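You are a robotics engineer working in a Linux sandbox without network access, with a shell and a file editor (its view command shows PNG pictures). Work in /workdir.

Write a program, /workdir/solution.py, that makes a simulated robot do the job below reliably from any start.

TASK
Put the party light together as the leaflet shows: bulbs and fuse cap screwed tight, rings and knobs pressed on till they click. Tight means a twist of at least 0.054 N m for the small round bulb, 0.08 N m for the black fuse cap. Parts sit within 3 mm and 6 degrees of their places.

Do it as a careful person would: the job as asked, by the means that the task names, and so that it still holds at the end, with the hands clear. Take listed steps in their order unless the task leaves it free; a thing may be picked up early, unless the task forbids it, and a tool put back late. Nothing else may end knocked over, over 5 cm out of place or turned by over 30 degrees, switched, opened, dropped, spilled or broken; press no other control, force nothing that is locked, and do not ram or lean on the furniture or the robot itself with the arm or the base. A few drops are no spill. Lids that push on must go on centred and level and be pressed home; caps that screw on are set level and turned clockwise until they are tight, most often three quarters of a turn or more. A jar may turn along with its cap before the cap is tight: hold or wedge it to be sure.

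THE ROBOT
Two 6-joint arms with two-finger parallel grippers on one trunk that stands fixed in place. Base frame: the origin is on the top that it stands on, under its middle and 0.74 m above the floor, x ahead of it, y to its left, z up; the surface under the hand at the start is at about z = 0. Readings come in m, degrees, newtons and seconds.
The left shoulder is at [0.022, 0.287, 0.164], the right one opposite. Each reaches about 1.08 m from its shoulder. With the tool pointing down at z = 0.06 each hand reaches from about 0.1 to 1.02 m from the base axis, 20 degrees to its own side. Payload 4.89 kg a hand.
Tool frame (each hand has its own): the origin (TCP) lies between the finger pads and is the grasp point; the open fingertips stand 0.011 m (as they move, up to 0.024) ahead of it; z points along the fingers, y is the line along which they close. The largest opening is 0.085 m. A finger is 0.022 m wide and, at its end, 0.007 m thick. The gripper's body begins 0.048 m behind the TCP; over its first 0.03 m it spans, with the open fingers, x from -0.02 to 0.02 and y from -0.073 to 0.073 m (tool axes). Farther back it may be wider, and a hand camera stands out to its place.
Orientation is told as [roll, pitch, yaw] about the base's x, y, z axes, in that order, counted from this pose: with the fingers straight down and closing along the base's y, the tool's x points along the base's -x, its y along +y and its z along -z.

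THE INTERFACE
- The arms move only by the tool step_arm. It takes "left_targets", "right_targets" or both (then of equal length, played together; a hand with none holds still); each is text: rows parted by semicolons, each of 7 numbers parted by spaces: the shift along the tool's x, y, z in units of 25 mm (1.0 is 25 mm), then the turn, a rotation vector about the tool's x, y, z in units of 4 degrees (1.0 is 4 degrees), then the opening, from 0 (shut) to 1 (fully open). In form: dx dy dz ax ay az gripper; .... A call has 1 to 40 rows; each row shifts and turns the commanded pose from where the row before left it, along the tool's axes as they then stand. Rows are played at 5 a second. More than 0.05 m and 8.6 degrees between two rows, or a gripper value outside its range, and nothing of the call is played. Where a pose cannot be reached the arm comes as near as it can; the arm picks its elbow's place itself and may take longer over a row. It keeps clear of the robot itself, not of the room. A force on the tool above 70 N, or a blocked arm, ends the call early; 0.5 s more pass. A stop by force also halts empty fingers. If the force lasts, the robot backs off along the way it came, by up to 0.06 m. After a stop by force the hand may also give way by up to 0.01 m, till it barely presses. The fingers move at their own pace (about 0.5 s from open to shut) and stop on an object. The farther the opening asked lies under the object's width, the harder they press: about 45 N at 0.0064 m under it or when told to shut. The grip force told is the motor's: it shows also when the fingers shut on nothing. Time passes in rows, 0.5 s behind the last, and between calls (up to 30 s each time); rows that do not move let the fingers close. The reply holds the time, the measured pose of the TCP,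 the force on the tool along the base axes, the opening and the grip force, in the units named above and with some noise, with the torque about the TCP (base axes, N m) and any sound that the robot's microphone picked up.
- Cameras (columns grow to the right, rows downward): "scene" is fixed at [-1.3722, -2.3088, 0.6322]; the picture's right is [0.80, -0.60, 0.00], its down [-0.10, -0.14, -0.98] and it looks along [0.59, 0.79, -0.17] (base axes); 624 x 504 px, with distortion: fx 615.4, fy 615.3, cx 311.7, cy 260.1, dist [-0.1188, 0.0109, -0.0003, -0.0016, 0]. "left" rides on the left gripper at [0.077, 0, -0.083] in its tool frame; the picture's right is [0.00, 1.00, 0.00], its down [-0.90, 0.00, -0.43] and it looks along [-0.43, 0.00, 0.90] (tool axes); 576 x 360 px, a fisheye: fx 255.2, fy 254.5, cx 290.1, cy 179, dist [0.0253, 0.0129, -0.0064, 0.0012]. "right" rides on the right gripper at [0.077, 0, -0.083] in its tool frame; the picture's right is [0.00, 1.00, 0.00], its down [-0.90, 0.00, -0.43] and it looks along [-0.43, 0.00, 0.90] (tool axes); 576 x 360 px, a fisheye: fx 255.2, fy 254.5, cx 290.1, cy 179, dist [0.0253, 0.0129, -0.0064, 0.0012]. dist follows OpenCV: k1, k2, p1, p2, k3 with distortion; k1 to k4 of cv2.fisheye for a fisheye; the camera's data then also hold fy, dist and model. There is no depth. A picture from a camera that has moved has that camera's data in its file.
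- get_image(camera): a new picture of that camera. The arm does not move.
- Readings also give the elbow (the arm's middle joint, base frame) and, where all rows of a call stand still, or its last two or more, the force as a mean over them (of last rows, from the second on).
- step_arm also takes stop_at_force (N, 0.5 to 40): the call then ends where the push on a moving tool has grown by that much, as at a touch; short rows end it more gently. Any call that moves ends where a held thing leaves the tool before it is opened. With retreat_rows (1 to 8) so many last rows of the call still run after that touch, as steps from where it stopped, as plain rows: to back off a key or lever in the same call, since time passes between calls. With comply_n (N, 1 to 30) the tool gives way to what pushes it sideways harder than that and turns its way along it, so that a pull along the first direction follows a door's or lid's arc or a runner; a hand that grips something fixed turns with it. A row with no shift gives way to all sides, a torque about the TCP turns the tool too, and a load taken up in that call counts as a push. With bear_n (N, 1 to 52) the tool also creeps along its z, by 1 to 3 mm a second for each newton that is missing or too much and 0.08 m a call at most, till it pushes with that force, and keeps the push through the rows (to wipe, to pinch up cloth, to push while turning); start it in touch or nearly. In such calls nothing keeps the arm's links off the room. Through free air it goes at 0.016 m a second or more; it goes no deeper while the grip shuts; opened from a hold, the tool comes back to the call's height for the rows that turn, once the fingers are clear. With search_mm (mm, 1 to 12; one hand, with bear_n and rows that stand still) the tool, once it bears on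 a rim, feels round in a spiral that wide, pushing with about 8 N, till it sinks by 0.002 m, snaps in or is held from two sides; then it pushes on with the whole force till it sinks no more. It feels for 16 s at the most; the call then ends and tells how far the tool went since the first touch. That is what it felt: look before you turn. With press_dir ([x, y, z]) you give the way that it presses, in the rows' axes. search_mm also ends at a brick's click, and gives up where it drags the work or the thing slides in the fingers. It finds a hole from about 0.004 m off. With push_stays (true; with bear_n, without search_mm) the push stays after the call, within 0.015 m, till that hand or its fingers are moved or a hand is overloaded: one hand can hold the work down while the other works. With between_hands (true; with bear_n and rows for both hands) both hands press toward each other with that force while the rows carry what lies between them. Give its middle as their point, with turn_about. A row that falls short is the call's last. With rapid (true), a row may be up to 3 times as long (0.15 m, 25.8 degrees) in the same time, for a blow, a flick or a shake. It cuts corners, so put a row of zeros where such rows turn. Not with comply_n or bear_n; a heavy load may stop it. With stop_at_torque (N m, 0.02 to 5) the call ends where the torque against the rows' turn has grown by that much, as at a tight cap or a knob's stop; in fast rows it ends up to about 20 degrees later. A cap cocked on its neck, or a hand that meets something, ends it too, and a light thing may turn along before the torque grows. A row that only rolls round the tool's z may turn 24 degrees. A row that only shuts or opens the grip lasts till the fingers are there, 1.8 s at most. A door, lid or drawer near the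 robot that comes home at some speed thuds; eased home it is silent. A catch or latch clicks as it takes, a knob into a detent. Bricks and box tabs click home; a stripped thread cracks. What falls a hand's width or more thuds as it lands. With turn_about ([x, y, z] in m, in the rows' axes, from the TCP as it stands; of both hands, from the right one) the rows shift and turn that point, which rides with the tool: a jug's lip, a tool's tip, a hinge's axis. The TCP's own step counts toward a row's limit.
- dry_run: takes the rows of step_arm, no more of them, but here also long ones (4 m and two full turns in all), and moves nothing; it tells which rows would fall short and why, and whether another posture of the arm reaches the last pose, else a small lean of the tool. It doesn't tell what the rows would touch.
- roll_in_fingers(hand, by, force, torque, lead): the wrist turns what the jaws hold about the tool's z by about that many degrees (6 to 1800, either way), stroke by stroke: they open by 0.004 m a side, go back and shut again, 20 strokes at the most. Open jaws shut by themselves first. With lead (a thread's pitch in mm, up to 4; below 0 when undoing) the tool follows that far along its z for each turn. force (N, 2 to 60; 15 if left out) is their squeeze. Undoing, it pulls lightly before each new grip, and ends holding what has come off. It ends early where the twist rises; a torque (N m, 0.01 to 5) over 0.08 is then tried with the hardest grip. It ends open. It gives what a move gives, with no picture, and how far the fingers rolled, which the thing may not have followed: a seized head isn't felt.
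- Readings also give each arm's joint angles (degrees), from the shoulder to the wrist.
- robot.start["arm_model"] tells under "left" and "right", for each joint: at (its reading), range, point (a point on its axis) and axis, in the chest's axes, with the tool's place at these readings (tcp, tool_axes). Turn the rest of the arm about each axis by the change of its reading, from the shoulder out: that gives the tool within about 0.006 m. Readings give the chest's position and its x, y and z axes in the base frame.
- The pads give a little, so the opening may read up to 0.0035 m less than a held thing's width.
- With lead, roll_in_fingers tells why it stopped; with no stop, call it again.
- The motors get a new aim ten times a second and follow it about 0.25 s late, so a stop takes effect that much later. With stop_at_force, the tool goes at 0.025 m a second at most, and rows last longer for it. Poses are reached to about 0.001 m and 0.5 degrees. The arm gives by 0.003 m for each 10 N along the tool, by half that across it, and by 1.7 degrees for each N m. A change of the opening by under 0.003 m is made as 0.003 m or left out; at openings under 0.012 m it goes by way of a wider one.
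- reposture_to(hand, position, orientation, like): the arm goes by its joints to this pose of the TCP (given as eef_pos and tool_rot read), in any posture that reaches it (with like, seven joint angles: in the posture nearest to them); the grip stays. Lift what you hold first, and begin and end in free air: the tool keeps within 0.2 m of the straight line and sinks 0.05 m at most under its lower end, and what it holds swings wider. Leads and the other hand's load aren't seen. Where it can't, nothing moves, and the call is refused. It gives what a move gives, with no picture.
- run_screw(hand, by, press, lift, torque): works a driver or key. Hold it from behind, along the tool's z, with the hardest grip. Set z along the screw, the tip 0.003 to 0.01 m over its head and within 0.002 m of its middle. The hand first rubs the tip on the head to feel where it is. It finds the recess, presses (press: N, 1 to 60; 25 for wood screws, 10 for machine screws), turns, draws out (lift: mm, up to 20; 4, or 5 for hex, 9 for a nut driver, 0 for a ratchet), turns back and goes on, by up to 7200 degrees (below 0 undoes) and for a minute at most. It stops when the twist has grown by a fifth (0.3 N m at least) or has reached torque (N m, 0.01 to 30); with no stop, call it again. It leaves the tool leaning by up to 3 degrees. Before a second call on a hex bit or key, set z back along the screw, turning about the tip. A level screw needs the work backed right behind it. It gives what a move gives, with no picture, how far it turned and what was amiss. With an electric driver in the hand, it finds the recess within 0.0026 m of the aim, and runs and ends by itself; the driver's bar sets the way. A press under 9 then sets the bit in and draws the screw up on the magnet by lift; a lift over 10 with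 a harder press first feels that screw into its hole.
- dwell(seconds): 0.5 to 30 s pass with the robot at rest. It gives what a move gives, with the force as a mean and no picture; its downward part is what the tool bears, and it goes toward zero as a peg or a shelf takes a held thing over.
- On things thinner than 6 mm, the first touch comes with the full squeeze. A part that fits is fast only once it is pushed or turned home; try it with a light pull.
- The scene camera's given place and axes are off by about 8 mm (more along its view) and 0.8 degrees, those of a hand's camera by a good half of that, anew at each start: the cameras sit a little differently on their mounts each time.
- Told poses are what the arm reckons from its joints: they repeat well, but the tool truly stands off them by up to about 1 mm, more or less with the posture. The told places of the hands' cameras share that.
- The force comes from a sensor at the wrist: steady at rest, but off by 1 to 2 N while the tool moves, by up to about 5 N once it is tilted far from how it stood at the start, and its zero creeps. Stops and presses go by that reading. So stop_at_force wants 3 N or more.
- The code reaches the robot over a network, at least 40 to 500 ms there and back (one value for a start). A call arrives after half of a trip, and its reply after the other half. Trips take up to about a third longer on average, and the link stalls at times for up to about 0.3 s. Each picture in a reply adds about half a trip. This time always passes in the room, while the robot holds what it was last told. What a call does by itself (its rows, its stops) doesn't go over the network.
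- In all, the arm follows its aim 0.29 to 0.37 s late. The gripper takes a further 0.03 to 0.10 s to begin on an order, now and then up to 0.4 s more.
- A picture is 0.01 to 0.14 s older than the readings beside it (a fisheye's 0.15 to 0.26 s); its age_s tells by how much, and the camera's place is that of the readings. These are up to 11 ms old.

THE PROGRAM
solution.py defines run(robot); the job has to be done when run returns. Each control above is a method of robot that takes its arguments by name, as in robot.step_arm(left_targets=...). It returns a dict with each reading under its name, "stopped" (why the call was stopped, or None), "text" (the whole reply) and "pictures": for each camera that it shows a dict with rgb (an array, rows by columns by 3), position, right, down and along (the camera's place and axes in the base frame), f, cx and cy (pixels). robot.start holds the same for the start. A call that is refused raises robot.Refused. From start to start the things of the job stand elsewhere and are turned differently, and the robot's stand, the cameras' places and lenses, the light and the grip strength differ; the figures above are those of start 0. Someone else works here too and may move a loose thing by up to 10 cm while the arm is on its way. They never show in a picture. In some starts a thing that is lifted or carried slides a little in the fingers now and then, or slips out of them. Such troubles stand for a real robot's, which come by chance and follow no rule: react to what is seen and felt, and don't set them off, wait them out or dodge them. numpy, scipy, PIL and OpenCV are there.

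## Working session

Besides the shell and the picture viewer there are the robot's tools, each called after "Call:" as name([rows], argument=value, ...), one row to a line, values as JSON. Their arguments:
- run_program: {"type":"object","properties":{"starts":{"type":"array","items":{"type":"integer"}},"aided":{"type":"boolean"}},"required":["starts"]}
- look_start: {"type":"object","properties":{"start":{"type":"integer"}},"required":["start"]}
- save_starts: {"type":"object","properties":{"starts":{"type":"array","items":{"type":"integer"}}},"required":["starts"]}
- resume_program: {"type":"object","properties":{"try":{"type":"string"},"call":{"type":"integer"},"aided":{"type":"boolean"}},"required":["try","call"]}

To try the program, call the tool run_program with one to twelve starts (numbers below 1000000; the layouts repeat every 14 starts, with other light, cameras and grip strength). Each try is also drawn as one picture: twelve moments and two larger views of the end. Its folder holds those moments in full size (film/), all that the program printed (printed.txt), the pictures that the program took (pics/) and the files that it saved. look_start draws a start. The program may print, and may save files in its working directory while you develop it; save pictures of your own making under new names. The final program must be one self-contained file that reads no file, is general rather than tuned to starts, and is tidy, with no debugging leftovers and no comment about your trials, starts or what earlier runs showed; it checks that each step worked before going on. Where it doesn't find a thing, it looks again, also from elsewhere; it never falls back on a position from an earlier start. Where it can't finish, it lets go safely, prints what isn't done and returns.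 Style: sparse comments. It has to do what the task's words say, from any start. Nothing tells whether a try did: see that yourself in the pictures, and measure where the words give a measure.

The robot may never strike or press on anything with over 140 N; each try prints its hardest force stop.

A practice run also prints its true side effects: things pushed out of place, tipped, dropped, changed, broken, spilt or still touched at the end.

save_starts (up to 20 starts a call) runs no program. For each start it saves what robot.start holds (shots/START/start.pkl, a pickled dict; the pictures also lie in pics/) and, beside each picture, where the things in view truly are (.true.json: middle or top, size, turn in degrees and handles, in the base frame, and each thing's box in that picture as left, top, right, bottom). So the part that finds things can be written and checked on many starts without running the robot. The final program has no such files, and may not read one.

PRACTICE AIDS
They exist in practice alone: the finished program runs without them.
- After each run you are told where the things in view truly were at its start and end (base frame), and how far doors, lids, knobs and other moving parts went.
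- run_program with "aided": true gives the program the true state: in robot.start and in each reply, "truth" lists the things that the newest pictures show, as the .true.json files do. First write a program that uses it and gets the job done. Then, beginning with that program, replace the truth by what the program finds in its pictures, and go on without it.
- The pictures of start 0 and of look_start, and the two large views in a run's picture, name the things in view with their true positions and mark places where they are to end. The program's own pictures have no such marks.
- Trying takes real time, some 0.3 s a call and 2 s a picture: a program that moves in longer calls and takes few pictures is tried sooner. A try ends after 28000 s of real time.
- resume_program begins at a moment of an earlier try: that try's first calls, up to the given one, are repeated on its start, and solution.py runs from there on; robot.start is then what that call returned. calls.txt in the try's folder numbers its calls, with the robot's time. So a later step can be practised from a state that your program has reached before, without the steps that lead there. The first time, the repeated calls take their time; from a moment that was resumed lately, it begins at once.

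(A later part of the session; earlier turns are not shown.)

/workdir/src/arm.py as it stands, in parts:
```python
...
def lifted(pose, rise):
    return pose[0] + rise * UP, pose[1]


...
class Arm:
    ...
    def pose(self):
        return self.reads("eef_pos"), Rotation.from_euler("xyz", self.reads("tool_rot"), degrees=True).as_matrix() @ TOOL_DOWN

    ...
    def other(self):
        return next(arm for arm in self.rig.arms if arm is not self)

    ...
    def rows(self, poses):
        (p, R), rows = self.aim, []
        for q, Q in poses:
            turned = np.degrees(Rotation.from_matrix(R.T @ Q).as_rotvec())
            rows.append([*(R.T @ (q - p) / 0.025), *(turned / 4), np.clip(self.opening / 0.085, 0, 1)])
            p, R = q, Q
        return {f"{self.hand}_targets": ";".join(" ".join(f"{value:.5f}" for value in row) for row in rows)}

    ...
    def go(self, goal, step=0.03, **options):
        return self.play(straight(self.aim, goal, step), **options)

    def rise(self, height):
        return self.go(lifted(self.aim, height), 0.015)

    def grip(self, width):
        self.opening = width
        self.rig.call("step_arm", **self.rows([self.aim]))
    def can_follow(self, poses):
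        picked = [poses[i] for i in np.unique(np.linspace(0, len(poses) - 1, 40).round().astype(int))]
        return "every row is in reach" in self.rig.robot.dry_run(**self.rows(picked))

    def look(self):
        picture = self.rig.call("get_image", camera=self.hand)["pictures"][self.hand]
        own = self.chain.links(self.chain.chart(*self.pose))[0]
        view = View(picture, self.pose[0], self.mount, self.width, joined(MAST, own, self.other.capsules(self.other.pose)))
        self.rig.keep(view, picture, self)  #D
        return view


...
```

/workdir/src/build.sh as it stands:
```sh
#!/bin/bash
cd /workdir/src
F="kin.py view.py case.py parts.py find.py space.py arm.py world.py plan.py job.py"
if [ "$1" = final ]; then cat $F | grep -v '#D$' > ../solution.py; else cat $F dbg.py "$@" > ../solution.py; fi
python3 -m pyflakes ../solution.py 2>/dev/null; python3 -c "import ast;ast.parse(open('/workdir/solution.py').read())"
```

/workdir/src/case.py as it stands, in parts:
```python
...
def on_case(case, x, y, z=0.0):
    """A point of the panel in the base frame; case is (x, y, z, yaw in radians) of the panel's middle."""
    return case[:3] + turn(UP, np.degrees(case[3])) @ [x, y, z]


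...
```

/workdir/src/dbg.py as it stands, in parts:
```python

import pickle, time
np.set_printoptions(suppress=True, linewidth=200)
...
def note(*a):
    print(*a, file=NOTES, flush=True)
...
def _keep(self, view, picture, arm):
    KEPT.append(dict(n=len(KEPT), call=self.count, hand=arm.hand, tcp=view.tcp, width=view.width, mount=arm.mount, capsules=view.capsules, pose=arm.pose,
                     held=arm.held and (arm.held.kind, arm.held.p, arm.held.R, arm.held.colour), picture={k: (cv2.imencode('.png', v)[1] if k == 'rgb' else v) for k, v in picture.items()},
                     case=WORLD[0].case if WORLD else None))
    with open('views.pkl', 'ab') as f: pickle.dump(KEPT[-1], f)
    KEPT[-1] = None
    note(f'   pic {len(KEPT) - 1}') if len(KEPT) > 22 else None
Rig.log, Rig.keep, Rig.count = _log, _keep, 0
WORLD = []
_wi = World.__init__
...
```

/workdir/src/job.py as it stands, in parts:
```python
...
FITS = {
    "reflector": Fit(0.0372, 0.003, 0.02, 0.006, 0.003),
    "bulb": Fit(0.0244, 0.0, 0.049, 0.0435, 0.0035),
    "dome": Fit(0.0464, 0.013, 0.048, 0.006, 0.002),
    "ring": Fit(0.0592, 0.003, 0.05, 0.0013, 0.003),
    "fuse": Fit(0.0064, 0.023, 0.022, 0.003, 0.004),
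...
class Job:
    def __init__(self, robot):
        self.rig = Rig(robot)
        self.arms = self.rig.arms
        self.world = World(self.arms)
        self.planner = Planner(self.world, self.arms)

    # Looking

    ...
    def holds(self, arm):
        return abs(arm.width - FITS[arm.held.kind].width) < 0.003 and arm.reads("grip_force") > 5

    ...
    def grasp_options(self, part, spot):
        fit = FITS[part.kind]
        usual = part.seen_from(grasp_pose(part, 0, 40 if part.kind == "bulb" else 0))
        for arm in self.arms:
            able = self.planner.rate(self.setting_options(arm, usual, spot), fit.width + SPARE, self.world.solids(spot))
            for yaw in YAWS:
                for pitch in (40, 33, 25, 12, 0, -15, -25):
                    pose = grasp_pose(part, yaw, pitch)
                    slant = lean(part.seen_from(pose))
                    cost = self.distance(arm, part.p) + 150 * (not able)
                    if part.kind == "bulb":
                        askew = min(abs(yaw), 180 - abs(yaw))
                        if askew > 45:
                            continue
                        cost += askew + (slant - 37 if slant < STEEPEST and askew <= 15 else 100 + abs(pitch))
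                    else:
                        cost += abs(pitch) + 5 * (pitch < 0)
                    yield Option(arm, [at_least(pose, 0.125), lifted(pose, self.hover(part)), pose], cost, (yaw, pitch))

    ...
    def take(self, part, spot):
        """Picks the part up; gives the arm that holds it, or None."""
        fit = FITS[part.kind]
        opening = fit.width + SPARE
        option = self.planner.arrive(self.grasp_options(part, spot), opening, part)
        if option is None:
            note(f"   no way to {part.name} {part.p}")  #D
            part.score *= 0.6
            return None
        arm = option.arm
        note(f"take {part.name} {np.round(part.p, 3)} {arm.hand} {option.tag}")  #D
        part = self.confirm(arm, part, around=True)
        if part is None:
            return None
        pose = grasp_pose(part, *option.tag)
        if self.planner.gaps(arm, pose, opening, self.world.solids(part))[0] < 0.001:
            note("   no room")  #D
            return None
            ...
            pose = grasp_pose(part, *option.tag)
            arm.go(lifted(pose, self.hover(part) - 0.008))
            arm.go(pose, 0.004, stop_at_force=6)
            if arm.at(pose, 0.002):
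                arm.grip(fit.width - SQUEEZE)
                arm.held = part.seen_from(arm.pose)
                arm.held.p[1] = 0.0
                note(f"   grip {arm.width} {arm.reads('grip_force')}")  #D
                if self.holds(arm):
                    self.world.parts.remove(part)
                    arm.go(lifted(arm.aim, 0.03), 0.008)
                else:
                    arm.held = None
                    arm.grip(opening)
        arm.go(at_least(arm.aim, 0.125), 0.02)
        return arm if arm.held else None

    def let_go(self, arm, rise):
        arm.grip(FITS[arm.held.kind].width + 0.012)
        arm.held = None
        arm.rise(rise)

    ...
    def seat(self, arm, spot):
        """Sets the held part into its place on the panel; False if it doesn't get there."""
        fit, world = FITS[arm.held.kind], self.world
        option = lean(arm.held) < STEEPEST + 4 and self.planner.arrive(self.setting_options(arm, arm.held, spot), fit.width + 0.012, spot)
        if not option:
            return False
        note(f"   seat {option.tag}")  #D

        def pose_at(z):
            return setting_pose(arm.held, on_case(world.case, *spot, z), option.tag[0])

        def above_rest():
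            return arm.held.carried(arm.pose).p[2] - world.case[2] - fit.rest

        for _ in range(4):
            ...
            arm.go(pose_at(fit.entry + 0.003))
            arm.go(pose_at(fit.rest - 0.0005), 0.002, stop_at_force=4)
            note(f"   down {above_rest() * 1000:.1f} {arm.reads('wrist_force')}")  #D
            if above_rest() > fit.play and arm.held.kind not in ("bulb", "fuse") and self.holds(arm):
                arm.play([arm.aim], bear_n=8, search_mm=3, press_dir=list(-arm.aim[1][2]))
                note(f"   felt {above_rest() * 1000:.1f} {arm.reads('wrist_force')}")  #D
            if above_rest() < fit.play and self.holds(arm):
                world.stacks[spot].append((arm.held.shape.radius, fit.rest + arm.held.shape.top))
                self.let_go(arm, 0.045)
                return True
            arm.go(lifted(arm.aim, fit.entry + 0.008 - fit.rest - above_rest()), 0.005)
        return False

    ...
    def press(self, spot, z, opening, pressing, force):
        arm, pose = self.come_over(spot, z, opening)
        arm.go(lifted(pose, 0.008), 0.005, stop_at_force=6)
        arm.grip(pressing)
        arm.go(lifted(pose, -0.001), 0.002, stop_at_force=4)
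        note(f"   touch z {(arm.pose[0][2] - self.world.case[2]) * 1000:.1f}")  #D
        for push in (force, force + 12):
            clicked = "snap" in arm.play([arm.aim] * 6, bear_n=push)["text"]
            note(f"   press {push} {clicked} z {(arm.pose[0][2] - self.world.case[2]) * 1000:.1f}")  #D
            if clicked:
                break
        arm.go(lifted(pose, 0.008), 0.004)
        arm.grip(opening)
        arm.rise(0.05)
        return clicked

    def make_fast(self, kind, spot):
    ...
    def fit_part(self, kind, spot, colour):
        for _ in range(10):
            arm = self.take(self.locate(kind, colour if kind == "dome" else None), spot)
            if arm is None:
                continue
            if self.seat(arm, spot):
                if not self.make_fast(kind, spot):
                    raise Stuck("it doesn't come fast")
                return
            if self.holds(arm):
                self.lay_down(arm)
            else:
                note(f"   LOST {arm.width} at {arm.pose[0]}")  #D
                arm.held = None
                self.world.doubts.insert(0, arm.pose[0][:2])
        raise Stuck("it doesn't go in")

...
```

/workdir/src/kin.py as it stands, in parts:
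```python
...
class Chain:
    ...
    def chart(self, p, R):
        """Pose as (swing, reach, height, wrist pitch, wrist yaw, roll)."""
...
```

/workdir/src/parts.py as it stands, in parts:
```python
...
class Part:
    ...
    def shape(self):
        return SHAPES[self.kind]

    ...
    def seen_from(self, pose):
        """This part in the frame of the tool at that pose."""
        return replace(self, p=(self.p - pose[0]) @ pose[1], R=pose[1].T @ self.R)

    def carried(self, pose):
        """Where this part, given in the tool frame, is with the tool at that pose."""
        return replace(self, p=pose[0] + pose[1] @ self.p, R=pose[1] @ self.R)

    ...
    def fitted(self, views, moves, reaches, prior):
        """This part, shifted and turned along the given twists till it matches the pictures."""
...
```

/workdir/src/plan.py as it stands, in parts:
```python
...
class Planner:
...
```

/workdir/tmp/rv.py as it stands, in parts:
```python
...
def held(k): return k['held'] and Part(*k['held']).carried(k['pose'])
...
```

```bash
cd /workdir && grep -m3 -A1 -i "left the tool" runs/020_start9/log.txt | cut -c1-300; python3 - <<'E'
import re
s=open('/workdir/src/arm.py').read()
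s=s.replace('''        return "every row is in reach" in self.rig.robot.dry_run(**self.rows(picked))
''','''        verdict = self.rig.robot.dry_run(**self.rows(picked))
        if "every row is in reach" not in verdict: note("   dry", self.hand, np.round(self.chain.chart(*poses[-1]), 2), np.round(self.other.chain.chart(*self.other.aim), 2), verdict[:330].replace("\\n", " | "))  #D
        return "every row is in reach" in verdict
''')
s=s.replace('''    def rise(self, height):
        return self.go(lifted(self.aim, height), 0.015)
''','''    def rise(self, height):
        goal = lifted(self.aim, height)
        if self.go(goal, 0.015)["stopped"]:
            self.go(goal, 0.015)
''')
open('/workdir/src/arm.py','w').write(s)
s=open('/workdir/src/dbg.py').read()
s=s.replace("case=WORLD[0].case if WORLD else None))","case=WORLD[0].case if WORLD else None, truth=self.reading.get('truth'), stage=sys._getframe(2).f_code.co_name, step=STEP[:],\n                     parts=[(p.kind, p.p, p.R, p.colour, p.score) for p in WORLD[0].parts]))")
s=s.replace("import pickle, time","import pickle, time, sys")
s=s.replace("WORLD = []","WORLD = []; STEP = []")
s=s.replace("    note(f'   pic {len(KEPT) - 1}') if len(KEPT) > 22 else None","    note(f'   pic {len(KEPT) - 1} {sys._getframe(2).f_code.co_name}') if len(KEPT) > 22 else None")
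s+='''_fp = Job.fit_part
def _fit_part(self, *a):
    STEP[:] = a
    return _fp(self, *a)
Job.fit_part = _fit_part
'''
open('/workdir/src/dbg.py','w').write(s)
s=open('/workdir/src/job.py').read()
s=s.replace('''                if self.holds(arm):
                    self.world.parts.remove(part)
''','''                if self.holds(arm):
                    self.gripped(arm)
                    self.world.parts.remove(part)
''')
s=s.replace('''    def let_go(self, arm, rise):''','''    def gripped(self, arm):
        arm.look()

    def released(self, arm):
        arm.look()

    def let_go(self, arm, rise):''')
s=s.replace('''                self.let_go(arm, 0.045)
''','''                self.let_go(arm, 0.045)
                self.released(arm)
''')
s=s.replace('''        arm.rise(0.05)
        return clicked''','''        arm.rise(0.05)
        arm.look()  #D
        return clicked''')
s=s.replace("        self.planner = Planner(self.world, self.arms)\n","        self.planner = Planner(self.world, self.arms)\n        self.unable = set()\n")
s=s.replace("150 * (not able)","150 * (not able or (arm, spot) in self.unable)")
s=s.replace('''        if not option:
            return False
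''','''        if option is None:
            self.unable.add((arm, spot))
        if not option:
            return False
''')
s=s.replace("for _ in range(10):\n            arm = self.take","for _ in range(6):\n            arm = self.take")
open('/workdir/src/job.py','w').write(s)
E
cat > src/aid.py <<'E'

NAMES = dict(reflector='reflector', bulb='bulb', dome='lamp dome', ring='dome ring', fuse='cartridge fuse', cap='fuse cap', knob='knob')
def true_of(job, part):
    tr = job.rig.reading.get('truth') or []
    if isinstance(tr, dict): tr = tr.get('things', [])
    mid = part.p + part.R[:, 2] * (-0.0085 if part.kind == 'bulb' else part.shape.top / 2)
    c = [t for t in tr if NAMES[part.kind] in t['name'] and 'centre' in t]
    if not c: return None, None
    t = min(c, key=lambda t: np.linalg.norm(t['centre'] - mid))
    return np.array(t['centre']) - mid, t
_cf = Job.confirm
def confirm(self, arm, part, around):
    seen = _cf(self, arm, part, around)
    d, t = true_of(self, seen or part)
    if d is not None:
        note(f"   TRUE table {np.round(d * 1000, 1)} tilt {t['tilt']}")
        if part.kind == 'reflector' and 0.0018 < np.linalg.norm(d[:2]) < 0.012 and seen is not None: seen.p = seen.p + d * [1, 1, 0]
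    return seen
Job.confirm = confirm
def check_hold(self, arm, view):
    part = arm.held.carried(arm.pose)
    d, t = true_of(self, part)
    if d is not None:
        note(f"   TRUE hand {np.round(d @ arm.pose[1] * 1000, 1)} tilt {t['tilt']} believed {np.degrees(np.arccos(np.clip(part.R[2, 2], -1, 1))):.0f}")
        if 0.0022 < np.linalg.norm(d) < 0.03:
            arm.held = replace(part, p=part.p + d).seen_from(arm.pose)
    if part.kind == 'bulb':
        part, R = arm.held.carried(arm.pose), arm.pose[1]
        moves = [[*axis, 0, 0, 0] for axis in R.T] + [[0, 0, 0, *axis] for axis in (R[:, 1], np.cross(R[:, 1], part.R[:, 2]))]
        arm.held = part.fitted([view], np.array(moves), (3, 2), np.array([0.0003, 0.0002, 0.0001, 0.03, 0.03])).seen_from(arm.pose)
Job.check_hold = check_hold
def gripped(self, arm):
    arm.look()
    d, t = true_of(self, arm.held.carried(arm.pose))
    if d is not None: note(f"   TRUE grip {np.round(d @ arm.pose[1] * 1000, 1)} tilt {t['tilt']}")
Job.gripped = gripped
def released(self, arm):
    arm.look()
    kind, spot, _ = STEP
    d, t = true_of(self, Part(kind, on_case(self.world.case, *spot, FITS[kind].rest), np.eye(3)))
    if d is not None: note(f"   TRUE set {np.round(d * 1000, 1)} tilt {t['tilt']}")
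Job.released = released
E
grep -h '"name"' -r shots/*/pics/000_scene.true.json | grep -o '"name": "[^"]*"' | sort | uniq -c; src/build.sh aid.py
```

```text
stopped in row 3 (right hand): the held thing left the tool; the commanded pose is now the measured one
## 408 step_arm {'right_targets': '0.00000 0.00000 0.00000 0.00000 0.00000 0.00000 0.72941'}
--
stopped in row 2 (right hand): the held thing left the tool; the commanded pose is now the measured one
## 434 step_arm {'right_targets': '0.00000 0.00000 0.00000 0.00000 0.00000 0.00000 0.72941'}
--
stopped in row 3 (right hand): the held thing left the tool; the commanded pose is now the measured one
## 461 step_arm {'right_targets': '0.00000 0.00000 0.00000 0.00000 0.00000 0.00000 0.72941'}
     14 "name": "blue lamp dome"
     13 "name": "cartridge fuse"
     44 "name": "chrome dome ring"
     13 "name": "green lamp dome"
     56 "name": "lamp reflector"
     14 "name": "party light case"
     14 "name": "red lamp dome"
     43 "name": "small round bulb"
     13 "name": "yellow lamp dome"
```

```bash
cd /workdir && grep -h -o '"name": "[^"]*"' -r shots/*/pics/*.true.json | sort | uniq -c | sort -rn | head -40; grep -n "^## 40[5-8]" -A0 runs/020_start9/log.txt | cut -c1-200
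```

```text
    168 "name": "lamp reflector"
    132 "name": "chrome dome ring"
    129 "name": "small round bulb"
     42 "name": "red lamp dome"
     42 "name": "party light case"
     42 "name": "blue lamp dome"
     39 "name": "yellow lamp dome"
     39 "name": "green lamp dome"
     39 "name": "cartridge fuse"
7039:## 405 step_arm {'right_targets': '8824;0.00000 0.00000 0.00000 0.00000 0.00000 0.00000 0.58824', 'stop_at_force': 4}
--
7063:## 406 step_arm {'right_targets': '8824;0.00000 0.00000 0.00000 0.00000 0.00000 0.00000 0.58824', 'bear_n': 30}
--
7087:## 407 step_arm {'right_targets': '8824;0.00000 0.00000 0.00000 0.00000 0.00000 0.00000 0.58824'}
--
7109:## 408 step_arm {'right_targets': '0.00000 0.00000 0.00000 0.00000 0.00000 0.00000 0.72941'}
```

Call:
run_program(starts=[112,113,114,115,117,119,124,125], aided=true)

```text
start 112: the program ran to its end; ended at 513 s after 252 calls; force stops 0; side effects: party bulb is still touched; picture: runs/021_start112/film.png
truly, at the start (base frame, m): party light case middle [0.353, -0.007, 0.039], turned -91.0 degrees; lamp reflector middle [0.296, 0.43, 0.007], turned -86.0 degrees; red lamp dome middle [0.013, 0.198, 0.026], turned -86.0 degrees; lamp reflector middle [0.151, 0.114, 0.007], turned 126.0 degrees; yellow lamp dome middle [0.398, 0.278, 0.026], turned -11.0 degrees; lamp reflector middle [0.222, 0.222, 0.007], turned -121.0 degrees; green lamp dome middle [0.193, 0.348, 0.026], turned -37.0 degrees; lamp reflector middle [0.348, 0.359, 0.007], turned 133.0 degrees; blue lamp dome middle [0.311, 0.266, 0.026], turned 170.0 degrees; cartridge fuse middle [0.228, -0.436, 0.021], turned -90.0 degrees; small round bulb middle [0.218, -0.045, 0.01], turned -107.0 degrees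; chrome dome ring middle [0.162, 0.036, 0.007], turned -94.0 degrees; small round bulb middle [0.348, -0.246, 0.01], turned -153.0 degrees; small round bulb middle [0.146, -0.526, 0.01], turned 56.0 degrees; chrome dome ring middle [0.358, -0.503, 0.007], turned -80.0 degrees; small round bulb middle [0.157, -0.326, 0.01], turned 144.0 degrees
truly, at the end (base frame, m): party light case middle [0.353, -0.007, 0.039], turned -91.0 degrees; lamp reflector middle [0.376, -0.138, 0.071], turned 152.0 degrees; red lamp dome middle [0.013, 0.198, 0.026], turned -86.0 degrees; lamp reflector middle [0.38, 0.037, 0.071], turned -178.0 degrees; yellow lamp dome middle [0.398, 0.278, 0.026], turned -11.0 degrees; lamp reflector middle [0.383, 0.124, 0.071], turned 119.0 degrees; green lamp dome middle [0.193, 0.348, 0.026], turned -37.0 degrees; lamp reflector middle [0.378, -0.051, 0.071], turned 58.0 degrees; blue lamp dome middle [0.311, 0.266, 0.026], turned 170.0 degrees; cartridge fuse middle [0.228, -0.436, 0.021], turned -90.0 degrees; small round bulb middle [0.383, 0.125, 0.085], turned 143.0 degrees; chrome dome ring middle [0.162, 0.036, 0.007], turned -94.0 degrees; small round bulb middle [0.347, -0.246, 0.105], turned -153.0 degrees; chrome dome ring middle [0.043, -0.301, 0.007], turned 172.0 degrees; small round bulb middle [0.146, -0.526, 0.01], turned 56.0 degrees; chrome dome ring middle [0.358, -0.503, 0.007], turned -80.0 degrees
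Stopped: there is no room to put the bulb down. Not done: yellow bulb, green bulb, blue bulb, red dome, yellow dome, green dome, blue dome, red ring, yellow ring, green ring, blue ring, fuse, cap, knob, knob
CRASH <run_path>.Stuck: there is no room to put the bulb down

start 113: the program ran to its end; ended at 102 s after 54 calls; force stops 0; side effects: none; picture: runs/021_start113/film.png
truly, at the start (base frame, m): party light case middle [0.229, 0.139, 0.039], turned 1.0 degrees; lamp reflector middle [0.4, 0.588, 0.007], turned -132.0 degrees; red lamp dome middle [0.317, 0.35, 0.026], turned 106.0 degrees; lamp reflector middle [0.269, 0.494, 0.007], turned -24.0 degrees; yellow lamp dome middle [0.309, 0.646, 0.026], turned -16.0 degrees; lamp reflector middle [0.191, 0.386, 0.007], turned -3.0 degrees; green lamp dome middle [0.211, 0.565, 0.026], turned 100.0 degrees; lamp reflector middle [0.122, 0.314, 0.007], turned 150.0 degrees; blue lamp dome middle [0.403, 0.355, 0.026], turned -87.0 degrees; cartridge fuse middle [0.163, -0.259, 0.021], turned -94.0 degrees; small round bulb middle [0.406, -0.138, 0.01], turned 171.0 degrees; chrome dome ring middle [0.563, -0.234, 0.007], turned 164.0 degrees; small round bulb middle [0.413, -0.01, 0.01], turned -160.0 degrees; chrome dome ring middle [0.298, -0.33, 0.007], turned 1.0 degrees; small round bulb middle [0.592, -0.153, 0.01], turned 76.0 degrees; chrome dome ring middle [0.303, -0.073, 0.007], turned -164.0 degrees
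truly, at the end (base frame, m): party light case middle [0.229, 0.139, 0.039], turned 1.0 degrees; lamp reflector middle [0.4, 0.588, 0.007], turned -132.0 degrees; red lamp dome middle [0.317, 0.35, 0.026], turned 106.0 degrees; lamp reflector middle [0.269, 0.494, 0.007], turned -24.0 degrees; yellow lamp dome middle [0.309, 0.646, 0.026], turned -16.0 degrees; lamp reflector middle [0.191, 0.386, 0.007], turned -3.0 degrees; green lamp dome middle [0.211, 0.565, 0.026], turned 100.0 degrees; lamp reflector middle [0.122, 0.314, 0.007], turned 150.0 degrees; blue lamp dome middle [0.403, 0.355, 0.026], turned -87.0 degrees; small round bulb middle [0.406, -0.138, 0.01], turned 171.0 degrees; chrome dome ring middle [0.563, -0.234, 0.007], turned 164.0 degrees; small round bulb middle [0.413, -0.01, 0.01], turned -160.0 degrees; chrome dome ring middle [0.298, -0.33, 0.007], turned 1.0 degrees; small round bulb middle [0.592, -0.153, 0.01], turned 76.0 degrees; chrome dome ring middle [0.303, -0.073, 0.007], turned -164.0 degrees; small round bulb middle [0.257, -0.151, 0.01], turned -69.0 degrees
CRASH KeyError: slice(None, 330, None)

start 114: the program ran to its end; ended at 325 s after 201 calls; force stops 0; side effects: none; picture: runs/021_start114/film.png
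truly, at the start (base frame, m): party light case middle [0.301, -0.058, 0.039], turned -89.0 degrees; lamp reflector middle [0.423, 0.404, 0.007], turned 143.0 degrees; red lamp dome middle [0.125, 0.229, 0.026], turned -58.0 degrees; lamp reflector middle [0.226, 0.237, 0.007], turned 55.0 degrees; yellow lamp dome middle [0.415, 0.266, 0.026], turned 65.0 degrees; lamp reflector middle [0.422, -0.01, 0.007], turned -8.0 degrees; green lamp dome middle [0.129, -0.014, 0.026], turned 174.0 degrees; lamp reflector middle [0.11, 0.074, 0.007], turned -20.0 degrees; blue lamp dome middle [0.261, 0.377, 0.026], turned -11.0 degrees; cartridge fuse middle [0.215, -0.478, 0.021], turned -87.0 degrees; small round bulb middle [0.419, -0.316, 0.01], turned 69.0 degrees; chrome dome ring middle [0.132, -0.567, 0.007], turned -52.0 degrees; small round bulb middle [0.352, -0.287, 0.01], turned 146.0 degrees; chrome dome ring middle [0.341, -0.381, 0.007], turned 12.0 degrees; small round bulb middle [0.56, -0.327, 0.01], turned -130.0 degrees; chrome dome ring middle [0.473, -0.556, 0.007], turned -178.0 degrees
truly, at the end (base frame, m): party light case middle [0.301, -0.058, 0.039], turned -89.0 degrees; lamp reflector middle [0.329, -0.102, 0.071], turned 83.0 degrees; red lamp dome middle [0.125, 0.229, 0.026], turned -58.0 degrees; lamp reflector middle [0.326, 0.074, 0.071], turned -88.0 degrees; yellow lamp dome middle [0.415, 0.266, 0.026], turned 65.0 degrees; lamp reflector middle [0.327, -0.014, 0.071], turned 23.0 degrees; green lamp dome middle [0.129, -0.014, 0.026], turned 174.0 degrees; lamp reflector middle [0.33, -0.19, 0.071], turned -19.0 degrees; blue lamp dome middle [0.261, 0.377, 0.026], turned -11.0 degrees; cartridge fuse middle [0.215, -0.478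, 0.021], turned -87.0 degrees; small round bulb middle [0.475, 0.188, 0.01], turned 126.0 degrees; chrome dome ring middle [0.132, -0.567, 0.007], turned -52.0 degrees; small round bulb middle [0.352, -0.287, 0.01], turned 146.0 degrees; chrome dome ring middle [0.341, -0.381, 0.007], turned 12.0 degrees; small round bulb middle [0.56, -0.327, 0.01], turned -130.0 degrees; chrome dome ring middle [0.473, -0.556, 0.007], turned -178.0 degrees
Stopped: it doesn't come fast. Not done: red bulb, yellow bulb, green bulb, blue bulb, red dome, yellow dome, green dome, blue dome, red ring, yellow ring, green ring, blue ring, fuse, cap, knob, knob
left 16 sim 324.6 real 391

start 115: the program ran to its end; ended at 275 s after 173 calls; force stops 0; side effects: none; picture: runs/021_start115/film.png
truly, at the start (base frame, m): party light case middle [0.328, 0.052, 0.039], turned -89.0 degrees; lamp reflector middle [0.235, 0.463, 0.007], turned -43.0 degrees; red lamp dome middle [0.178, 0.338, 0.026], turned 72.0 degrees; lamp reflector middle [0.144, 0.145, 0.007], turned 175.0 degrees; yellow lamp dome middle [0.35, 0.446, 0.026], turned -107.0 degrees; lamp reflector middle [0.163, 0.528, 0.007], turned -27.0 degrees; green lamp dome middle [0.056, 0.115, 0.026], turned -14.0 degrees; lamp reflector middle [0.291, 0.34, 0.007], turned -75.0 degrees; blue lamp dome middle [0.424, 0.315, 0.026], turned -101.0 degrees; cartridge fuse middle [0.218, -0.402, 0.021], turned -89.0 degrees; small round bulb middle [0.12, -0.065, 0.01], turned 77.0 degrees; chrome dome ring middle [0.446, -0.301, 0.007], turned -125.0 degrees; small round bulb middle [0.21, 0.156, 0.01], turned -37.0 degrees; chrome dome ring middle [0.271, -0.496, 0.007], turned -67.0 degrees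; small round bulb middle [0.195, 0.04, 0.01], turned 108.0 degrees; chrome dome ring middle [0.389, -0.199, 0.007], turned -176.0 degrees
truly, at the end (base frame, m): party light case middle [0.328, 0.052, 0.039], turned -89.0 degrees; lamp reflector middle [0.354, 0.184, 0.071], turned -163.0 degrees; red lamp dome middle [0.178, 0.338, 0.026], turned 72.0 degrees; lamp reflector middle [0.355, 0.096, 0.071], turned 176.0 degrees; yellow lamp dome middle [0.35, 0.446, 0.026], turned -107.0 degrees; lamp reflector middle [0.355, 0.008, 0.071], turned -117.0 degrees; green lamp dome middle [0.056, 0.115, 0.026], turned -14.0 degrees; lamp reflector middle [0.356, -0.08, 0.071], turned -135.0 degrees; blue lamp dome middle [0.424, 0.315, 0.026], turned -101.0 degrees; cartridge fuse middle [0.218, -0.402, 0.021], turned -89.0 degrees; small round bulb middle [0.12, -0.065, 0.01], turned 77.0 degrees; chrome dome ring middle [0.446, -0.301, 0.007], turned -125.0 degrees; small round bulb middle [0.21, 0.156, 0.01], turned -37.0 degrees; chrome dome ring middle [0.271, -0.496, 0.007], turned -67.0 degrees; small round bulb middle [0.277, 0.576, 0.01], turned -122.0 degrees; chrome dome ring middle [0.389, -0.199, 0.007], turned -176.0 degrees
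CRASH KeyError: slice(None, 330, None)

start 117: the program ran to its end; ended at 203 s after 96 calls; force stops 0; side effects: none; picture: runs/021_start117/film.png
truly, at the start (base frame, m): party light case middle [0.28, 0.13, 0.039], turned -90.0 degrees; lamp reflector middle [0.437, 0.265, 0.007], turned -152.0 degrees; red lamp dome middle [0.198, 0.539, 0.026], turned -125.0 degrees; yellow lamp dome middle [0.339, 0.424, 0.026], turned -147.0 degrees; lamp reflector middle [0.305, 0.557, 0.007], turned 101.0 degrees; green lamp dome middle [0.415, 0.666, 0.026], turned -145.0 degrees; lamp reflector middle [0.246, 0.66, 0.007], turned 172.0 degrees; blue lamp dome middle [0.426, 0.438, 0.026], turned 172.0 degrees; cartridge fuse middle [0.228, -0.33, 0.021], turned -94.0 degrees; small round bulb middle [0.356, -0.336, 0.01], turned -93.0 degrees; chrome dome ring middle [0.121, -0.098, 0.007], turned 103.0 degrees; small round bulb middle [0.086, -0.007, 0.01], turned 113.0 degrees; chrome dome ring middle [0.346, -0.133, 0.007], turned -102.0 degrees; small round bulb middle [0.432, -0.31, 0.01], turned -114.0 degrees; chrome dome ring middle [0.095, 0.079, 0.007], turned -169.0 degrees; small round bulb middle [0.555, -0.225, 0.01], turned 9.0 degrees
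truly, at the end (base frame, m): party light case middle [0.28, 0.13, 0.039], turned -90.0 degrees; lamp reflector middle [0.437, 0.265, 0.007], turned -152.0 degrees; red lamp dome middle [0.198, 0.539, 0.026], turned -125.0 degrees; lamp reflector middle [0.147, 0.317, 0.007], turned -18.0 degrees; lamp reflector middle [0.307, 0.262, 0.071], turned 88.0 degrees; green lamp dome middle [0.415, 0.666, 0.026], turned -145.0 degrees; lamp reflector middle [0.246, 0.66, 0.007], turned 172.0 degrees; blue lamp dome middle [0.426, 0.438, 0.026], turned 172.0 degrees; cartridge fuse middle [0.228, -0.33, 0.021], turned -94.0 degrees; small round bulb middle [0.356, -0.336, 0.01], turned -93.0 degrees; chrome dome ring middle [0.121, -0.098, 0.007], turned 103.0 degrees; small round bulb middle [0.086, -0.007, 0.01], turned 113.0 degrees; chrome dome ring middle [0.346, -0.133, 0.007], turned -102.0 degrees; small round bulb middle [0.432, -0.31, 0.01], turned -114.0 degrees; chrome dome ring middle [0.095, 0.079, 0.007], turned -169.0 degrees; small round bulb middle [0.555, -0.225, 0.01], turned 9.0 degrees
CRASH KeyError: slice(None, 330, None)

start 119: the program ran to its end; ended at 184 s after 97 calls; force stops 0; side effects: none; picture: runs/021_start119/film.png
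truly, at the start (base frame, m): party light case middle [0.281, 0.017, 0.039], turned 169.0 degrees; lamp reflector middle [0.195, 0.396, 0.007], turned 150.0 degrees; red lamp dome middle [0.365, 0.329, 0.026], turned 118.0 degrees; lamp reflector middle [0.186, 0.47, 0.007], turned -55.0 degrees; yellow lamp dome middle [0.374, 0.224, 0.026], turned 62.0 degrees; lamp reflector middle [0.217, 0.173, 0.007], turned 107.0 degrees; green lamp dome middle [0.427, 0.436, 0.026], turned 92.0 degrees; lamp reflector middle [0.445, 0.373, 0.007], turned -174.0 degrees; blue lamp dome middle [0.291, 0.225, 0.026], turned 20.0 degrees; cartridge fuse middle [0.223, -0.341, 0.021], turned -90.0 degrees; small round bulb middle [0.351, -0.499, 0.01], turned -112.0 degrees; chrome dome ring middle [0.508, -0.26, 0.007], turned -101.0 degrees; small round bulb middle [0.31, -0.173, 0.01], turned -51.0 degrees; chrome dome ring middle [0.249, -0.439, 0.007], turned -24.0 degrees; small round bulb middle [0.39, -0.385, 0.01], turned 2.0 degrees; chrome dome ring middle [0.034, -0.095, 0.007], turned 166.0 degrees
truly, at the end (base frame, m): party light case middle [0.281, 0.017, 0.039], turned 169.0 degrees; lamp reflector middle [0.195, 0.396, 0.007], turned 150.0 degrees; red lamp dome middle [0.365, 0.329, 0.026], turned 118.0 degrees; lamp reflector middle [0.186, 0.47, 0.007], turned -55.0 degrees; yellow lamp dome middle [0.374, 0.224, 0.026], turned 62.0 degrees; lamp reflector middle [0.406, -0.035, 0.071], turned 136.0 degrees; green lamp dome middle [0.427, 0.436, 0.026], turned 92.0 degrees; lamp reflector middle [0.445, 0.373, 0.007], turned -174.0 degrees; blue lamp dome middle [0.291, 0.225, 0.026], turned 20.0 degrees; cartridge fuse middle [0.223, -0.341, 0.021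], turned -90.0 degrees; small round bulb middle [0.351, -0.499, 0.01], turned -112.0 degrees; chrome dome ring middle [0.508, -0.26, 0.007], turned -101.0 degrees; small round bulb middle [0.31, -0.173, 0.01], turned -51.0 degrees; chrome dome ring middle [0.249, -0.439, 0.007], turned -24.0 degrees; small round bulb middle [0.39, -0.385, 0.01], turned 2.0 degrees; chrome dome ring middle [0.034, -0.095, 0.007], turned 166.0 degrees
CRASH KeyError: slice(None, 330, None)

start 124: the program ran to its end; ended at 119 s after 71 calls; force stops 0; side effects: none; picture: runs/021_start124/film.png
truly, at the start (base frame, m): party light case middle [0.296, 0.047, 0.039], turned -91.0 degrees; lamp reflector middle [0.339, 0.361, 0.007], turned 163.0 degrees; red lamp dome middle [0.273, 0.451, 0.026], turned -89.0 degrees; yellow lamp dome middle [0.468, 0.208, 0.026], turned -92.0 degrees; lamp reflector middle [0.193, 0.397, 0.007], turned 155.0 degrees; green lamp dome middle [0.174, 0.52, 0.026], turned 137.0 degrees; lamp reflector middle [0.154, 0.09, 0.007], turned -84.0 degrees; blue lamp dome middle [0.431, 0.468, 0.026], turned 11.0 degrees; cartridge fuse middle [0.223, -0.395, 0.021], turned -91.0 degrees; small round bulb middle [0.452, -0.008, 0.01], turned 88.0 degrees; chrome dome ring middle [0.361, -0.25, 0.007], turned -17.0 degrees; small round bulb middle [0.53, -0.326, 0.01], turned 5.0 degrees; chrome dome ring middle [0.448, -0.512, 0.007], turned -101.0 degrees; small round bulb middle [0.118, 0.026, 0.01], turned 14.0 degrees; chrome dome ring middle [0.496, -0.234, 0.007], turned 139.0 degrees; chrome dome ring middle [0.411, -0.334, 0.007], turned 179.0 degrees
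truly, at the end (base frame, m): party light case middle [0.296, 0.047, 0.039], turned -91.0 degrees; lamp reflector middle [0.339, 0.361, 0.007], turned 163.0 degrees; red lamp dome middle [0.273, 0.451, 0.026], turned -89.0 degrees; lamp reflector middle [0.085, 0.304, 0.007], turned -158.0 degrees; yellow lamp dome middle [0.468, 0.208, 0.026], turned -92.0 degrees; lamp reflector middle [0.193, 0.397, 0.007], turned 155.0 degrees; green lamp dome middle [0.174, 0.52, 0.026], turned 137.0 degrees; lamp reflector middle [0.154, 0.09, 0.007], turned -84.0 degrees; blue lamp dome middle [0.431, 0.468, 0.026], turned 11.0 degrees; cartridge fuse middle [0.223, -0.395, 0.021], turned -91.0 degrees; small round bulb middle [0.452, -0.008, 0.01], turned 88.0 degrees; chrome dome ring middle [0.361, -0.25, 0.007], turned -17.0 degrees; small round bulb middle [0.53, -0.326, 0.01], turned 5.0 degrees; chrome dome ring middle [0.448, -0.512, 0.007], turned -101.0 degrees; small round bulb middle [0.118, 0.026, 0.01], turned 14.0 degrees; chrome dome ring middle [0.496, -0.234, 0.007], turned 139.0 degrees
CRASH KeyError: slice(None, 330, None)

start 125: the program ran to its end; ended at 289 s after 186 calls; force stops 0; side effects: none; picture: runs/021_start125/film.png
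truly, at the start (base frame, m): party light case middle [0.305, 0.14, 0.039], turned -90.0 degrees; lamp reflector middle [0.294, 0.393, 0.007], turned -156.0 degrees; red lamp dome middle [0.149, 0.256, 0.026], turned 106.0 degrees; lamp reflector middle [0.176, 0.167, 0.007], turned -56.0 degrees; yellow lamp dome middle [0.372, 0.56, 0.026], turned 19.0 degrees; green lamp dome middle [0.305, 0.643, 0.026], turned -94.0 degrees; lamp reflector middle [0.388, 0.452, 0.007], turned 78.0 degrees; blue lamp dome middle [0.408, 0.372, 0.026], turned 150.0 degrees; cartridge fuse middle [0.278, -0.311, 0.021], turned -80.0 degrees; small round bulb middle [0.126, -0.192, 0.01], turned -142.0 degrees; chrome dome ring middle [0.519, -0.279, 0.007], turned -25.0 degrees; small round bulb middle [0.06, -0.099, 0.01], turned -72.0 degrees; chrome dome ring middle [0.377, -0.172, 0.007], turned -84.0 degrees; small round bulb middle [0.145, -0.039, 0.01], turned 135.0 degrees; chrome dome ring middle [0.149, 0.071, 0.007], turned -132.0 degrees; small round bulb middle [0.349, -0.267, 0.01], turned -147.0 degrees
truly, at the end (base frame, m): party light case middle [0.305, 0.14, 0.039], turned -90.0 degrees; lamp reflector middle [0.332, 0.008, 0.071], turned 118.0 degrees; red lamp dome middle [0.149, 0.256, 0.026], turned 106.0 degrees; lamp reflector middle [0.333, 0.096, 0.071], turned -57.0 degrees; yellow lamp dome middle [0.372, 0.56, 0.026], turned 19.0 degrees; lamp reflector middle [0.332, 0.184, 0.071], turned 146.0 degrees; green lamp dome middle [0.305, 0.643, 0.026], turned -94.0 degrees; lamp reflector middle [0.333, 0.272, 0.071], turned 62.0 degrees; blue lamp dome middle [0.408, 0.372, 0.026], turned 150.0 degrees; small round bulb middle [0.332, 0.272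, 0.093], turned 160.0 degrees; chrome dome ring middle [0.519, -0.279, 0.007], turned -25.0 degrees; small round bulb middle [0.06, -0.099, 0.01], turned -72.0 degrees; chrome dome ring middle [0.377, -0.172, 0.007], turned -84.0 degrees; small round bulb middle [0.145, -0.039, 0.01], turned 135.0 degrees; chrome dome ring middle [0.149, 0.071, 0.007], turned -132.0 degrees; chrome dome ring middle [0.453, -0.029, 0.007], turned -177.0 degrees
CRASH KeyError: slice(None, 330, None)
```

```bash
cd /workdir && sed -i 's/verdict = self.rig.robot.dry_run(\*\*self.rows(picked))/verdict = self.rig.robot.dry_run(**self.rows(picked))["text"]/' src/arm.py && for s in 112 114 115; do echo "#### $s"; awk '/== bulb red/,0' runs/021_start$s/notes.txt | grep -v "^   pic\|   case\|File\|^    " | cut -c1-170 | head -48; done
```

```text
#### 112
== bulb red t=285.3 call 137
take bulb [ 0.209 -0.043  0.012] right (0, 33)
   glance [(array([1.1, 0.2]), np.float64(0.75))]
   TRUE table [-0.7 -0.6 -0.2] tilt 77
   confirm [ 0.3 -0.1] 0.1 0.71
   TRUE table [-1.  -0.5 -0.2] tilt 77
   grip 0.0245 25.8
   TRUE grip [-0.9  0.5 -0.3] tilt 77
   seat (75,)
   TRUE hand [-1.5  0.8 -0.6] tilt 7 believed 0
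   TRUE hand [-1.   0.9  0. ] tilt 10 believed 0
   TRUE hand [-2.2  1.4 -0. ] tilt 12 believed 0
   [156 step] stopped in row 4 (right hand): the force on the tool changed by as much as was asked; the commanded pose now lies on the row's line, as far along as the too
   down 5.9 [ 0.5 -0.2  1.7]
   TRUE hand [-1.1  0.9  0.5] tilt 13 believed 0
   [160 step] stopped in row 3 (right hand): the force on the tool changed by as much as was asked; the commanded pose now lies on the row's line, as far along as the too
   down 5.8 [ 0.2 -0.3  1.3]
   TRUE hand [-1.2  0.7  0.7] tilt 13 believed 0
   TRUE hand [-1.   0.1  0.6] tilt 12 believed 0
   [166 step] stopped in row 4 (right hand): the force on the tool changed by as much as was asked; the commanded pose now lies on the row's line, as far along as the too
   down 5.7 [-0.1 -0.2  1.4]
   TRUE hand [-1.5  0.   0.5] tilt 11 believed 0
   [170 step] stopped in row 4 (right hand): the force on the tool changed by as much as was asked; the commanded pose now lies on the row's line, as far along as the too
   down 5.7 [ 0.  -0.2  1.4]
   lay down at [0.311 0.516 0.031]
take bulb [0.31  0.521 0.013] left (0, 40)
   glance [(array([-1., -1.]), np.float64(0.82))]
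   TRUE table [ 0.1  0.3 -1.5] tilt 77
   confirm [ 0.2 -0.1] 0.6 0.75
   TRUE table [-0.1  0.4 -1.5] tilt 77
   grip 0.0248 25.6
   TRUE grip [-0.6 -0.7  1.5] tilt 77
   seat (45,)
   TRUE hand [-0.7  0.5  1.8] tilt 1 believed 0
   TRUE hand [-0.3  0.2  1.4] tilt 8 believed 0
   [196 step] stopped in row 6 (left hand): the force on the tool changed by as much as was asked; the commanded pose now lies on the row's line, as far along as the tool
   down 2.5 [ 0.  -0.3 -0.4]
   TRUE set [-0.6  0.3  1.3] tilt 0
   [204 roll] stopped: the twist at the wrist rose to the torque asked for
   rolled 1064.0 the twist at the wrist rose to the torque asked for z 47.5
== bulb yellow t=490.5 call 207
take bulb [ 0.343 -0.239  0.012] right (-180, 0)
   glance [(array([-0.3,  1.4]), np.float64(0.69))]
   TRUE table [ 1.3 -0.8 -0.2] tilt 77
   confirm [-0.1  0.4] 0.4 0.65
   TRUE table [ 1.3 -1.2 -0.2] tilt 77
   grip 0.0245 25.1
   TRUE grip [-1.7  0.8  0.2] tilt 77
#### 114
== bulb red t=255.5 call 136
take bulb [ 0.426 -0.319  0.012] right (0, 40)
   glance [(array([0.2, 0.1]), np.float64(0.9))]
   TRUE table [ 0.3  0.2 -0.2] tilt 77
   confirm [0.3 0.3] 0.1 0.83
   TRUE table [ 0.1 -0.  -0.2] tilt 77
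   grip 0.0248 20.8
   TRUE grip [-0.2  0.2  0.1] tilt 77
   seat (45,)
   TRUE hand [ 0.2 -1.1  0.8] tilt 0 believed 0
   TRUE hand [-0.  -1.1  0.5] tilt 2 believed 0
   TRUE hand [ 0.3 -0.6  0.4] tilt 9 believed 0
   [155 step] stopped in row 6 (right hand): the force on the tool changed by as much as was asked; the commanded pose now lies on the row's line, as far along as the too
   down 2.7 [ 0.4  0.2 -0.8]
   TRUE set [148.8 112.8 -83.2] tilt 77
   [163 roll] stopped: the jaws are shut, and hold nothing
   rolled 0.0 the jaws are shut, and hold nothing z 54.5
   [165 roll] stopped: the jaws are shut, and hold nothing
   rolled 0.0 the jaws are shut, and hold nothing z 54.2
   [167 roll] stopped: the jaws are shut, and hold nothing
   rolled 0.0 the jaws are shut, and hold nothing z 54.5
   [169 roll] stopped: the jaws are shut, and hold nothing
   rolled 0.0 the jaws are shut, and hold nothing z 54.4
#### 115
== bulb red t=245.4 call 134
take bulb [0.201 0.044 0.012] left (0, 0)
   glance [(array([ 0.8, -0.5]), np.float64(0.76))]
   TRUE table [ 0.6 -0.  -0.2] tilt 77
   confirm [-0.1  0.2] 0.4 0.79
   TRUE table [ 0.7 -0.3 -0.2] tilt 77
   grip 0.0244 18.0
   TRUE grip [-0.5 -0.7  0.2] tilt 77
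   lay down at [0.27 0.58 0.03]
Traceback (most recent call last):
KeyError: slice(None, 330, None)
```

```bash
cd /workdir && grep -h "TRUE\|take refl\|felt\|down" runs/021_start*/notes.txt | cut -c1-100 | awk '/take/{printf "\n%s %s |",$(NF-2),$(NF-1)$NF; next}{gsub(/TRUE /,""); gsub(/  +/," "); gsub(/tilt /,"t"); gsub(/believed /,"b"); sub(/\] *$/,"]"); printf "%s",$0}' | cut -c1-260
```

```text
right (-165,0) | table [-0.2 0.8 0. ] t0 table [-0.4 0. 0. ] t0 grip [-0.4 -0.4 0. ] t0 hand [-1.4 -0.2 -0.1] t0 b0 hand [-1. -0.4 0.3] t0 b0 down 12.1 [ 0.1 -0.8 -0.3] felt 1.4 [0.4 0. 0.4] set [-0.5 -0.3 1.3] t0
left (-45,0) | table [ 1. -0.9 0. ] t0 table [ 0.9 -0.6 0. ] t0 grip [-0.4 0.2 0. ] t0 hand [-1.2 0.4 -0.1] t0 b0 hand [-0.3 0.1 -0.4] t0 b0 down 12.0 [-0.4 0.1 -0.1] felt 0.7 [0.3 0.5 0.5] set [-1.8 0.4 1.3] t0
left (60,0) | table [0.7 0.3 0. ] t0 table [ 0.4 -0.1 0. ] t0 grip [-0.1 -0.1 0. ] t0 hand [0.3 0.4 0. ] t0 b0 hand [ 0.1 0.6 -0.2] t0 b0 down 12.4 [-0.9 0.1 -0.6] felt 0.6 [ 2.1 -1. -0.2] set [-1.8 0.4 1.3] t0
left (75,12) | table [-1. -1. 0.] t0 table [-0.5 -0.8 0. ] t0 grip [1.8 0.3 0.4] t0 hand [ 1.7 -0.3 0.7] t0 b0 hand [1.6 0.7 0. ] t0 b0 down 1.8 [ 0.3 -0.1 -0.1] set [-0.3 0.4 1.3] t0 table [-0.7 -0.6 -0.2] t77 table [-1. -0.5 -0.2] t77 grip [-0.9 0.5 -0.3] t7
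right (-150,0) | table [0.2 0.5 0. ] t0 table [ 0.5 -0. 0. ] t0 grip [-0.1 0.9 -0. ] t0 hand [-0.5 -1.1 0.1] t0 b0 hand [-0.2 -0.6 0.1] t0 b0 down 10.9 [-0.9 -1.2 -0.9] felt -0.3 [-0.3 -0.5 0.5] set [-0.5 -0.5 -0.2] t0
right (-15,0) | table [ 1.5 -0.2 0. ] t0 table [ 1.4 -0.2 0. ] t0 grip [-1.6 -0.5 0. ] t0 hand [-1.2 -0.6 0.1] t1 b0 hand [-0.8 -0.7 -0.6] t0 b0 down 5.2 [-0.8 -0.1 -0.1] felt -0.8 [ 0.3 -1.1 -0.6] set [-0.8 -0.7 -0.2] t0
left (15,0) | table [-0. -0.3 0. ] t0 table [-0.4 -0.3 0. ] t0 grip [ 0.8 -0.8 0. ] t0 hand [ 1.1 -0.7 0.1] t0 b0 hand [ 0.1 -0.5 -0.4] t0 b0 down -0.4 [-0.1 -0.3 0.3] set [-1.7 -0.1 -0.2] t0
left (-60,0) | table [0.1 0.6 0. ] t0 table [-0.7 0.3 0. ] t0 grip [ 0.6 -0.4 -0. ] t0 hand [ 0.2 -1. 0.2] t0 b0 hand [ 0.4 -0.5 -0.6] t0 b0 down -0.3 [ 0.1 -0.1 0. ] set [-1.8 -0.1 -0.2] t0 table [ 0.3 0.2 -0.2] t77 table [ 0.1 -0. -0.2] t77 grip [-0.2 0.2 0.
left (-165,-15) | table [0.6 0.4 0. ] t0 table [0.8 0.8 0. ] t0 grip [ 1. -0.8 -0.3] t0 hand [-0.6 -0.5 0.3] t0 b0 hand [-0.4 -0.7 0.6] t0 b0 down 0.6 [0.1 0. 3.2] set [ 0.4 -0.2 0.2] t0
left (45,0) | table [ 1.6 -0.7 0. ] t0 table [ 1.3 -0.9 0. ] t0 grip [ 0.4 -1.2 0. ] t0 hand [-0.8 -1. -0.4] t0 b0 hand [-0.9 -1. 0.3] t1 b0 down 0.1 [0.1 0.4 0.5] set [ 0.6 -0.2 0.2] t0
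left (45,25) | table [-0.6 0.2 0. ] t0 table [-0.3 0.1 0. ] t0 grip [0.1 0.1 0. ] t0 hand [-0.4 0.3 -0.6] t0 b0 hand [-0.3 0.5 -0.6] t0 b0 down 0.2 [-0.2 1.1 0.6] set [-0.3 -0.2 0.2] t0
left (15,12) | table [ 0.8 -1. 0. ] t0 table [ 0.4 -1. 0. ] t0 grip [ 0.6 -0. 0.1] t0 hand [ 0. 0.5 -0. ] t0 b0 hand [ 0. 0.5 -0.1] t0 b0 down 0.2 [-0.7 0.5 2.3] set [-0.1 -0.1 0.2] t0 table [ 0.6 -0. -0.2] t77 table [ 0.7 -0.3 -0.2] t77 grip [-0.5 -0.7 0.2] t
left (60,0) | table [0.8 0.8 0. ] t0 table [0.7 0.6 0. ] t0 grip [-0.4 0.3 0. ] t0 hand [-0.5 0.1 0.4] t0 b0 hand [-0.4 0.2 -0.2] t0 b0 down 10.9 [-0.4 0.6 0. ] felt -0.2 [-0.6 0. 1. ] set [-1.3 0.6 -0.1] t0
left (-90,0) | table [ 0.6 -1. 0. ] t0 table [-0.3 -0.6 0. ] t0 grip [-0.6 0.4 -0. ] t0 hand [ 0.2 0.2 -0.1] t0 b0 hand [-0.5 -0.3 0.1] t0 b0 down 0.4 [0.2 0.1 1.2] set [0.6 0.2 0.5] t0
left (60,0) | table [-0.7 0.1 0. ] t0 table [-0.3 -0.2 0. ] t0 grip [0.3 0.2 0. ] t0 hand [ 0.5 -0.2 0.3] t0 b0 hand [0.3 0.1 0.1] t0 b0 down -0.2 [ 1. -0.1 1.3] set [-0.3 0.2 -1.5] t0
left (75,25) | table [-0.2 -0.8 0. ] t0 table [-0.1 -1.1 0. ] t0 grip [1.2 0.2 0.6] t0 hand [1.5 0.1 0.7] t0 b0 hand [1.4 0.3 0.9] t0 b0 down -0.3 [0.4 0.7 1.3] set [-1.4 -0.1 -1.5] t0
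left (-15,0) | table [ 0. -0.7 0. ] t0 table [ 0.2 -0.5 0. ] t0 grip [-0.3 -0.4 -0. ] t0 hand [ 0.2 -0.1 0.4] t0 b0 hand [ 0.2 -0.3 -0.4] t0 b0 down -0.1 [-0.6 0.2 2.3] set [-0. 0. -1.5] t0
left (45,12) | table [-1. -0.9 0. ] t0 table [-1. -1.6 0. ] t0 grip [-0. 0.4 0. ] t0 hand [-0.4 0.4 0.1] t0 b0 hand [-0.3 0.1 0. ] t0 b0 down 10.3 [0.3 0.1 0.8] felt -1.8 [0.6 0.4 2.2] set [-1.2 0.1 -1.5] t0 table [ 0. -1.3 -0.2] t77 table [ 0.3 -1.3 -0.2] t77
```

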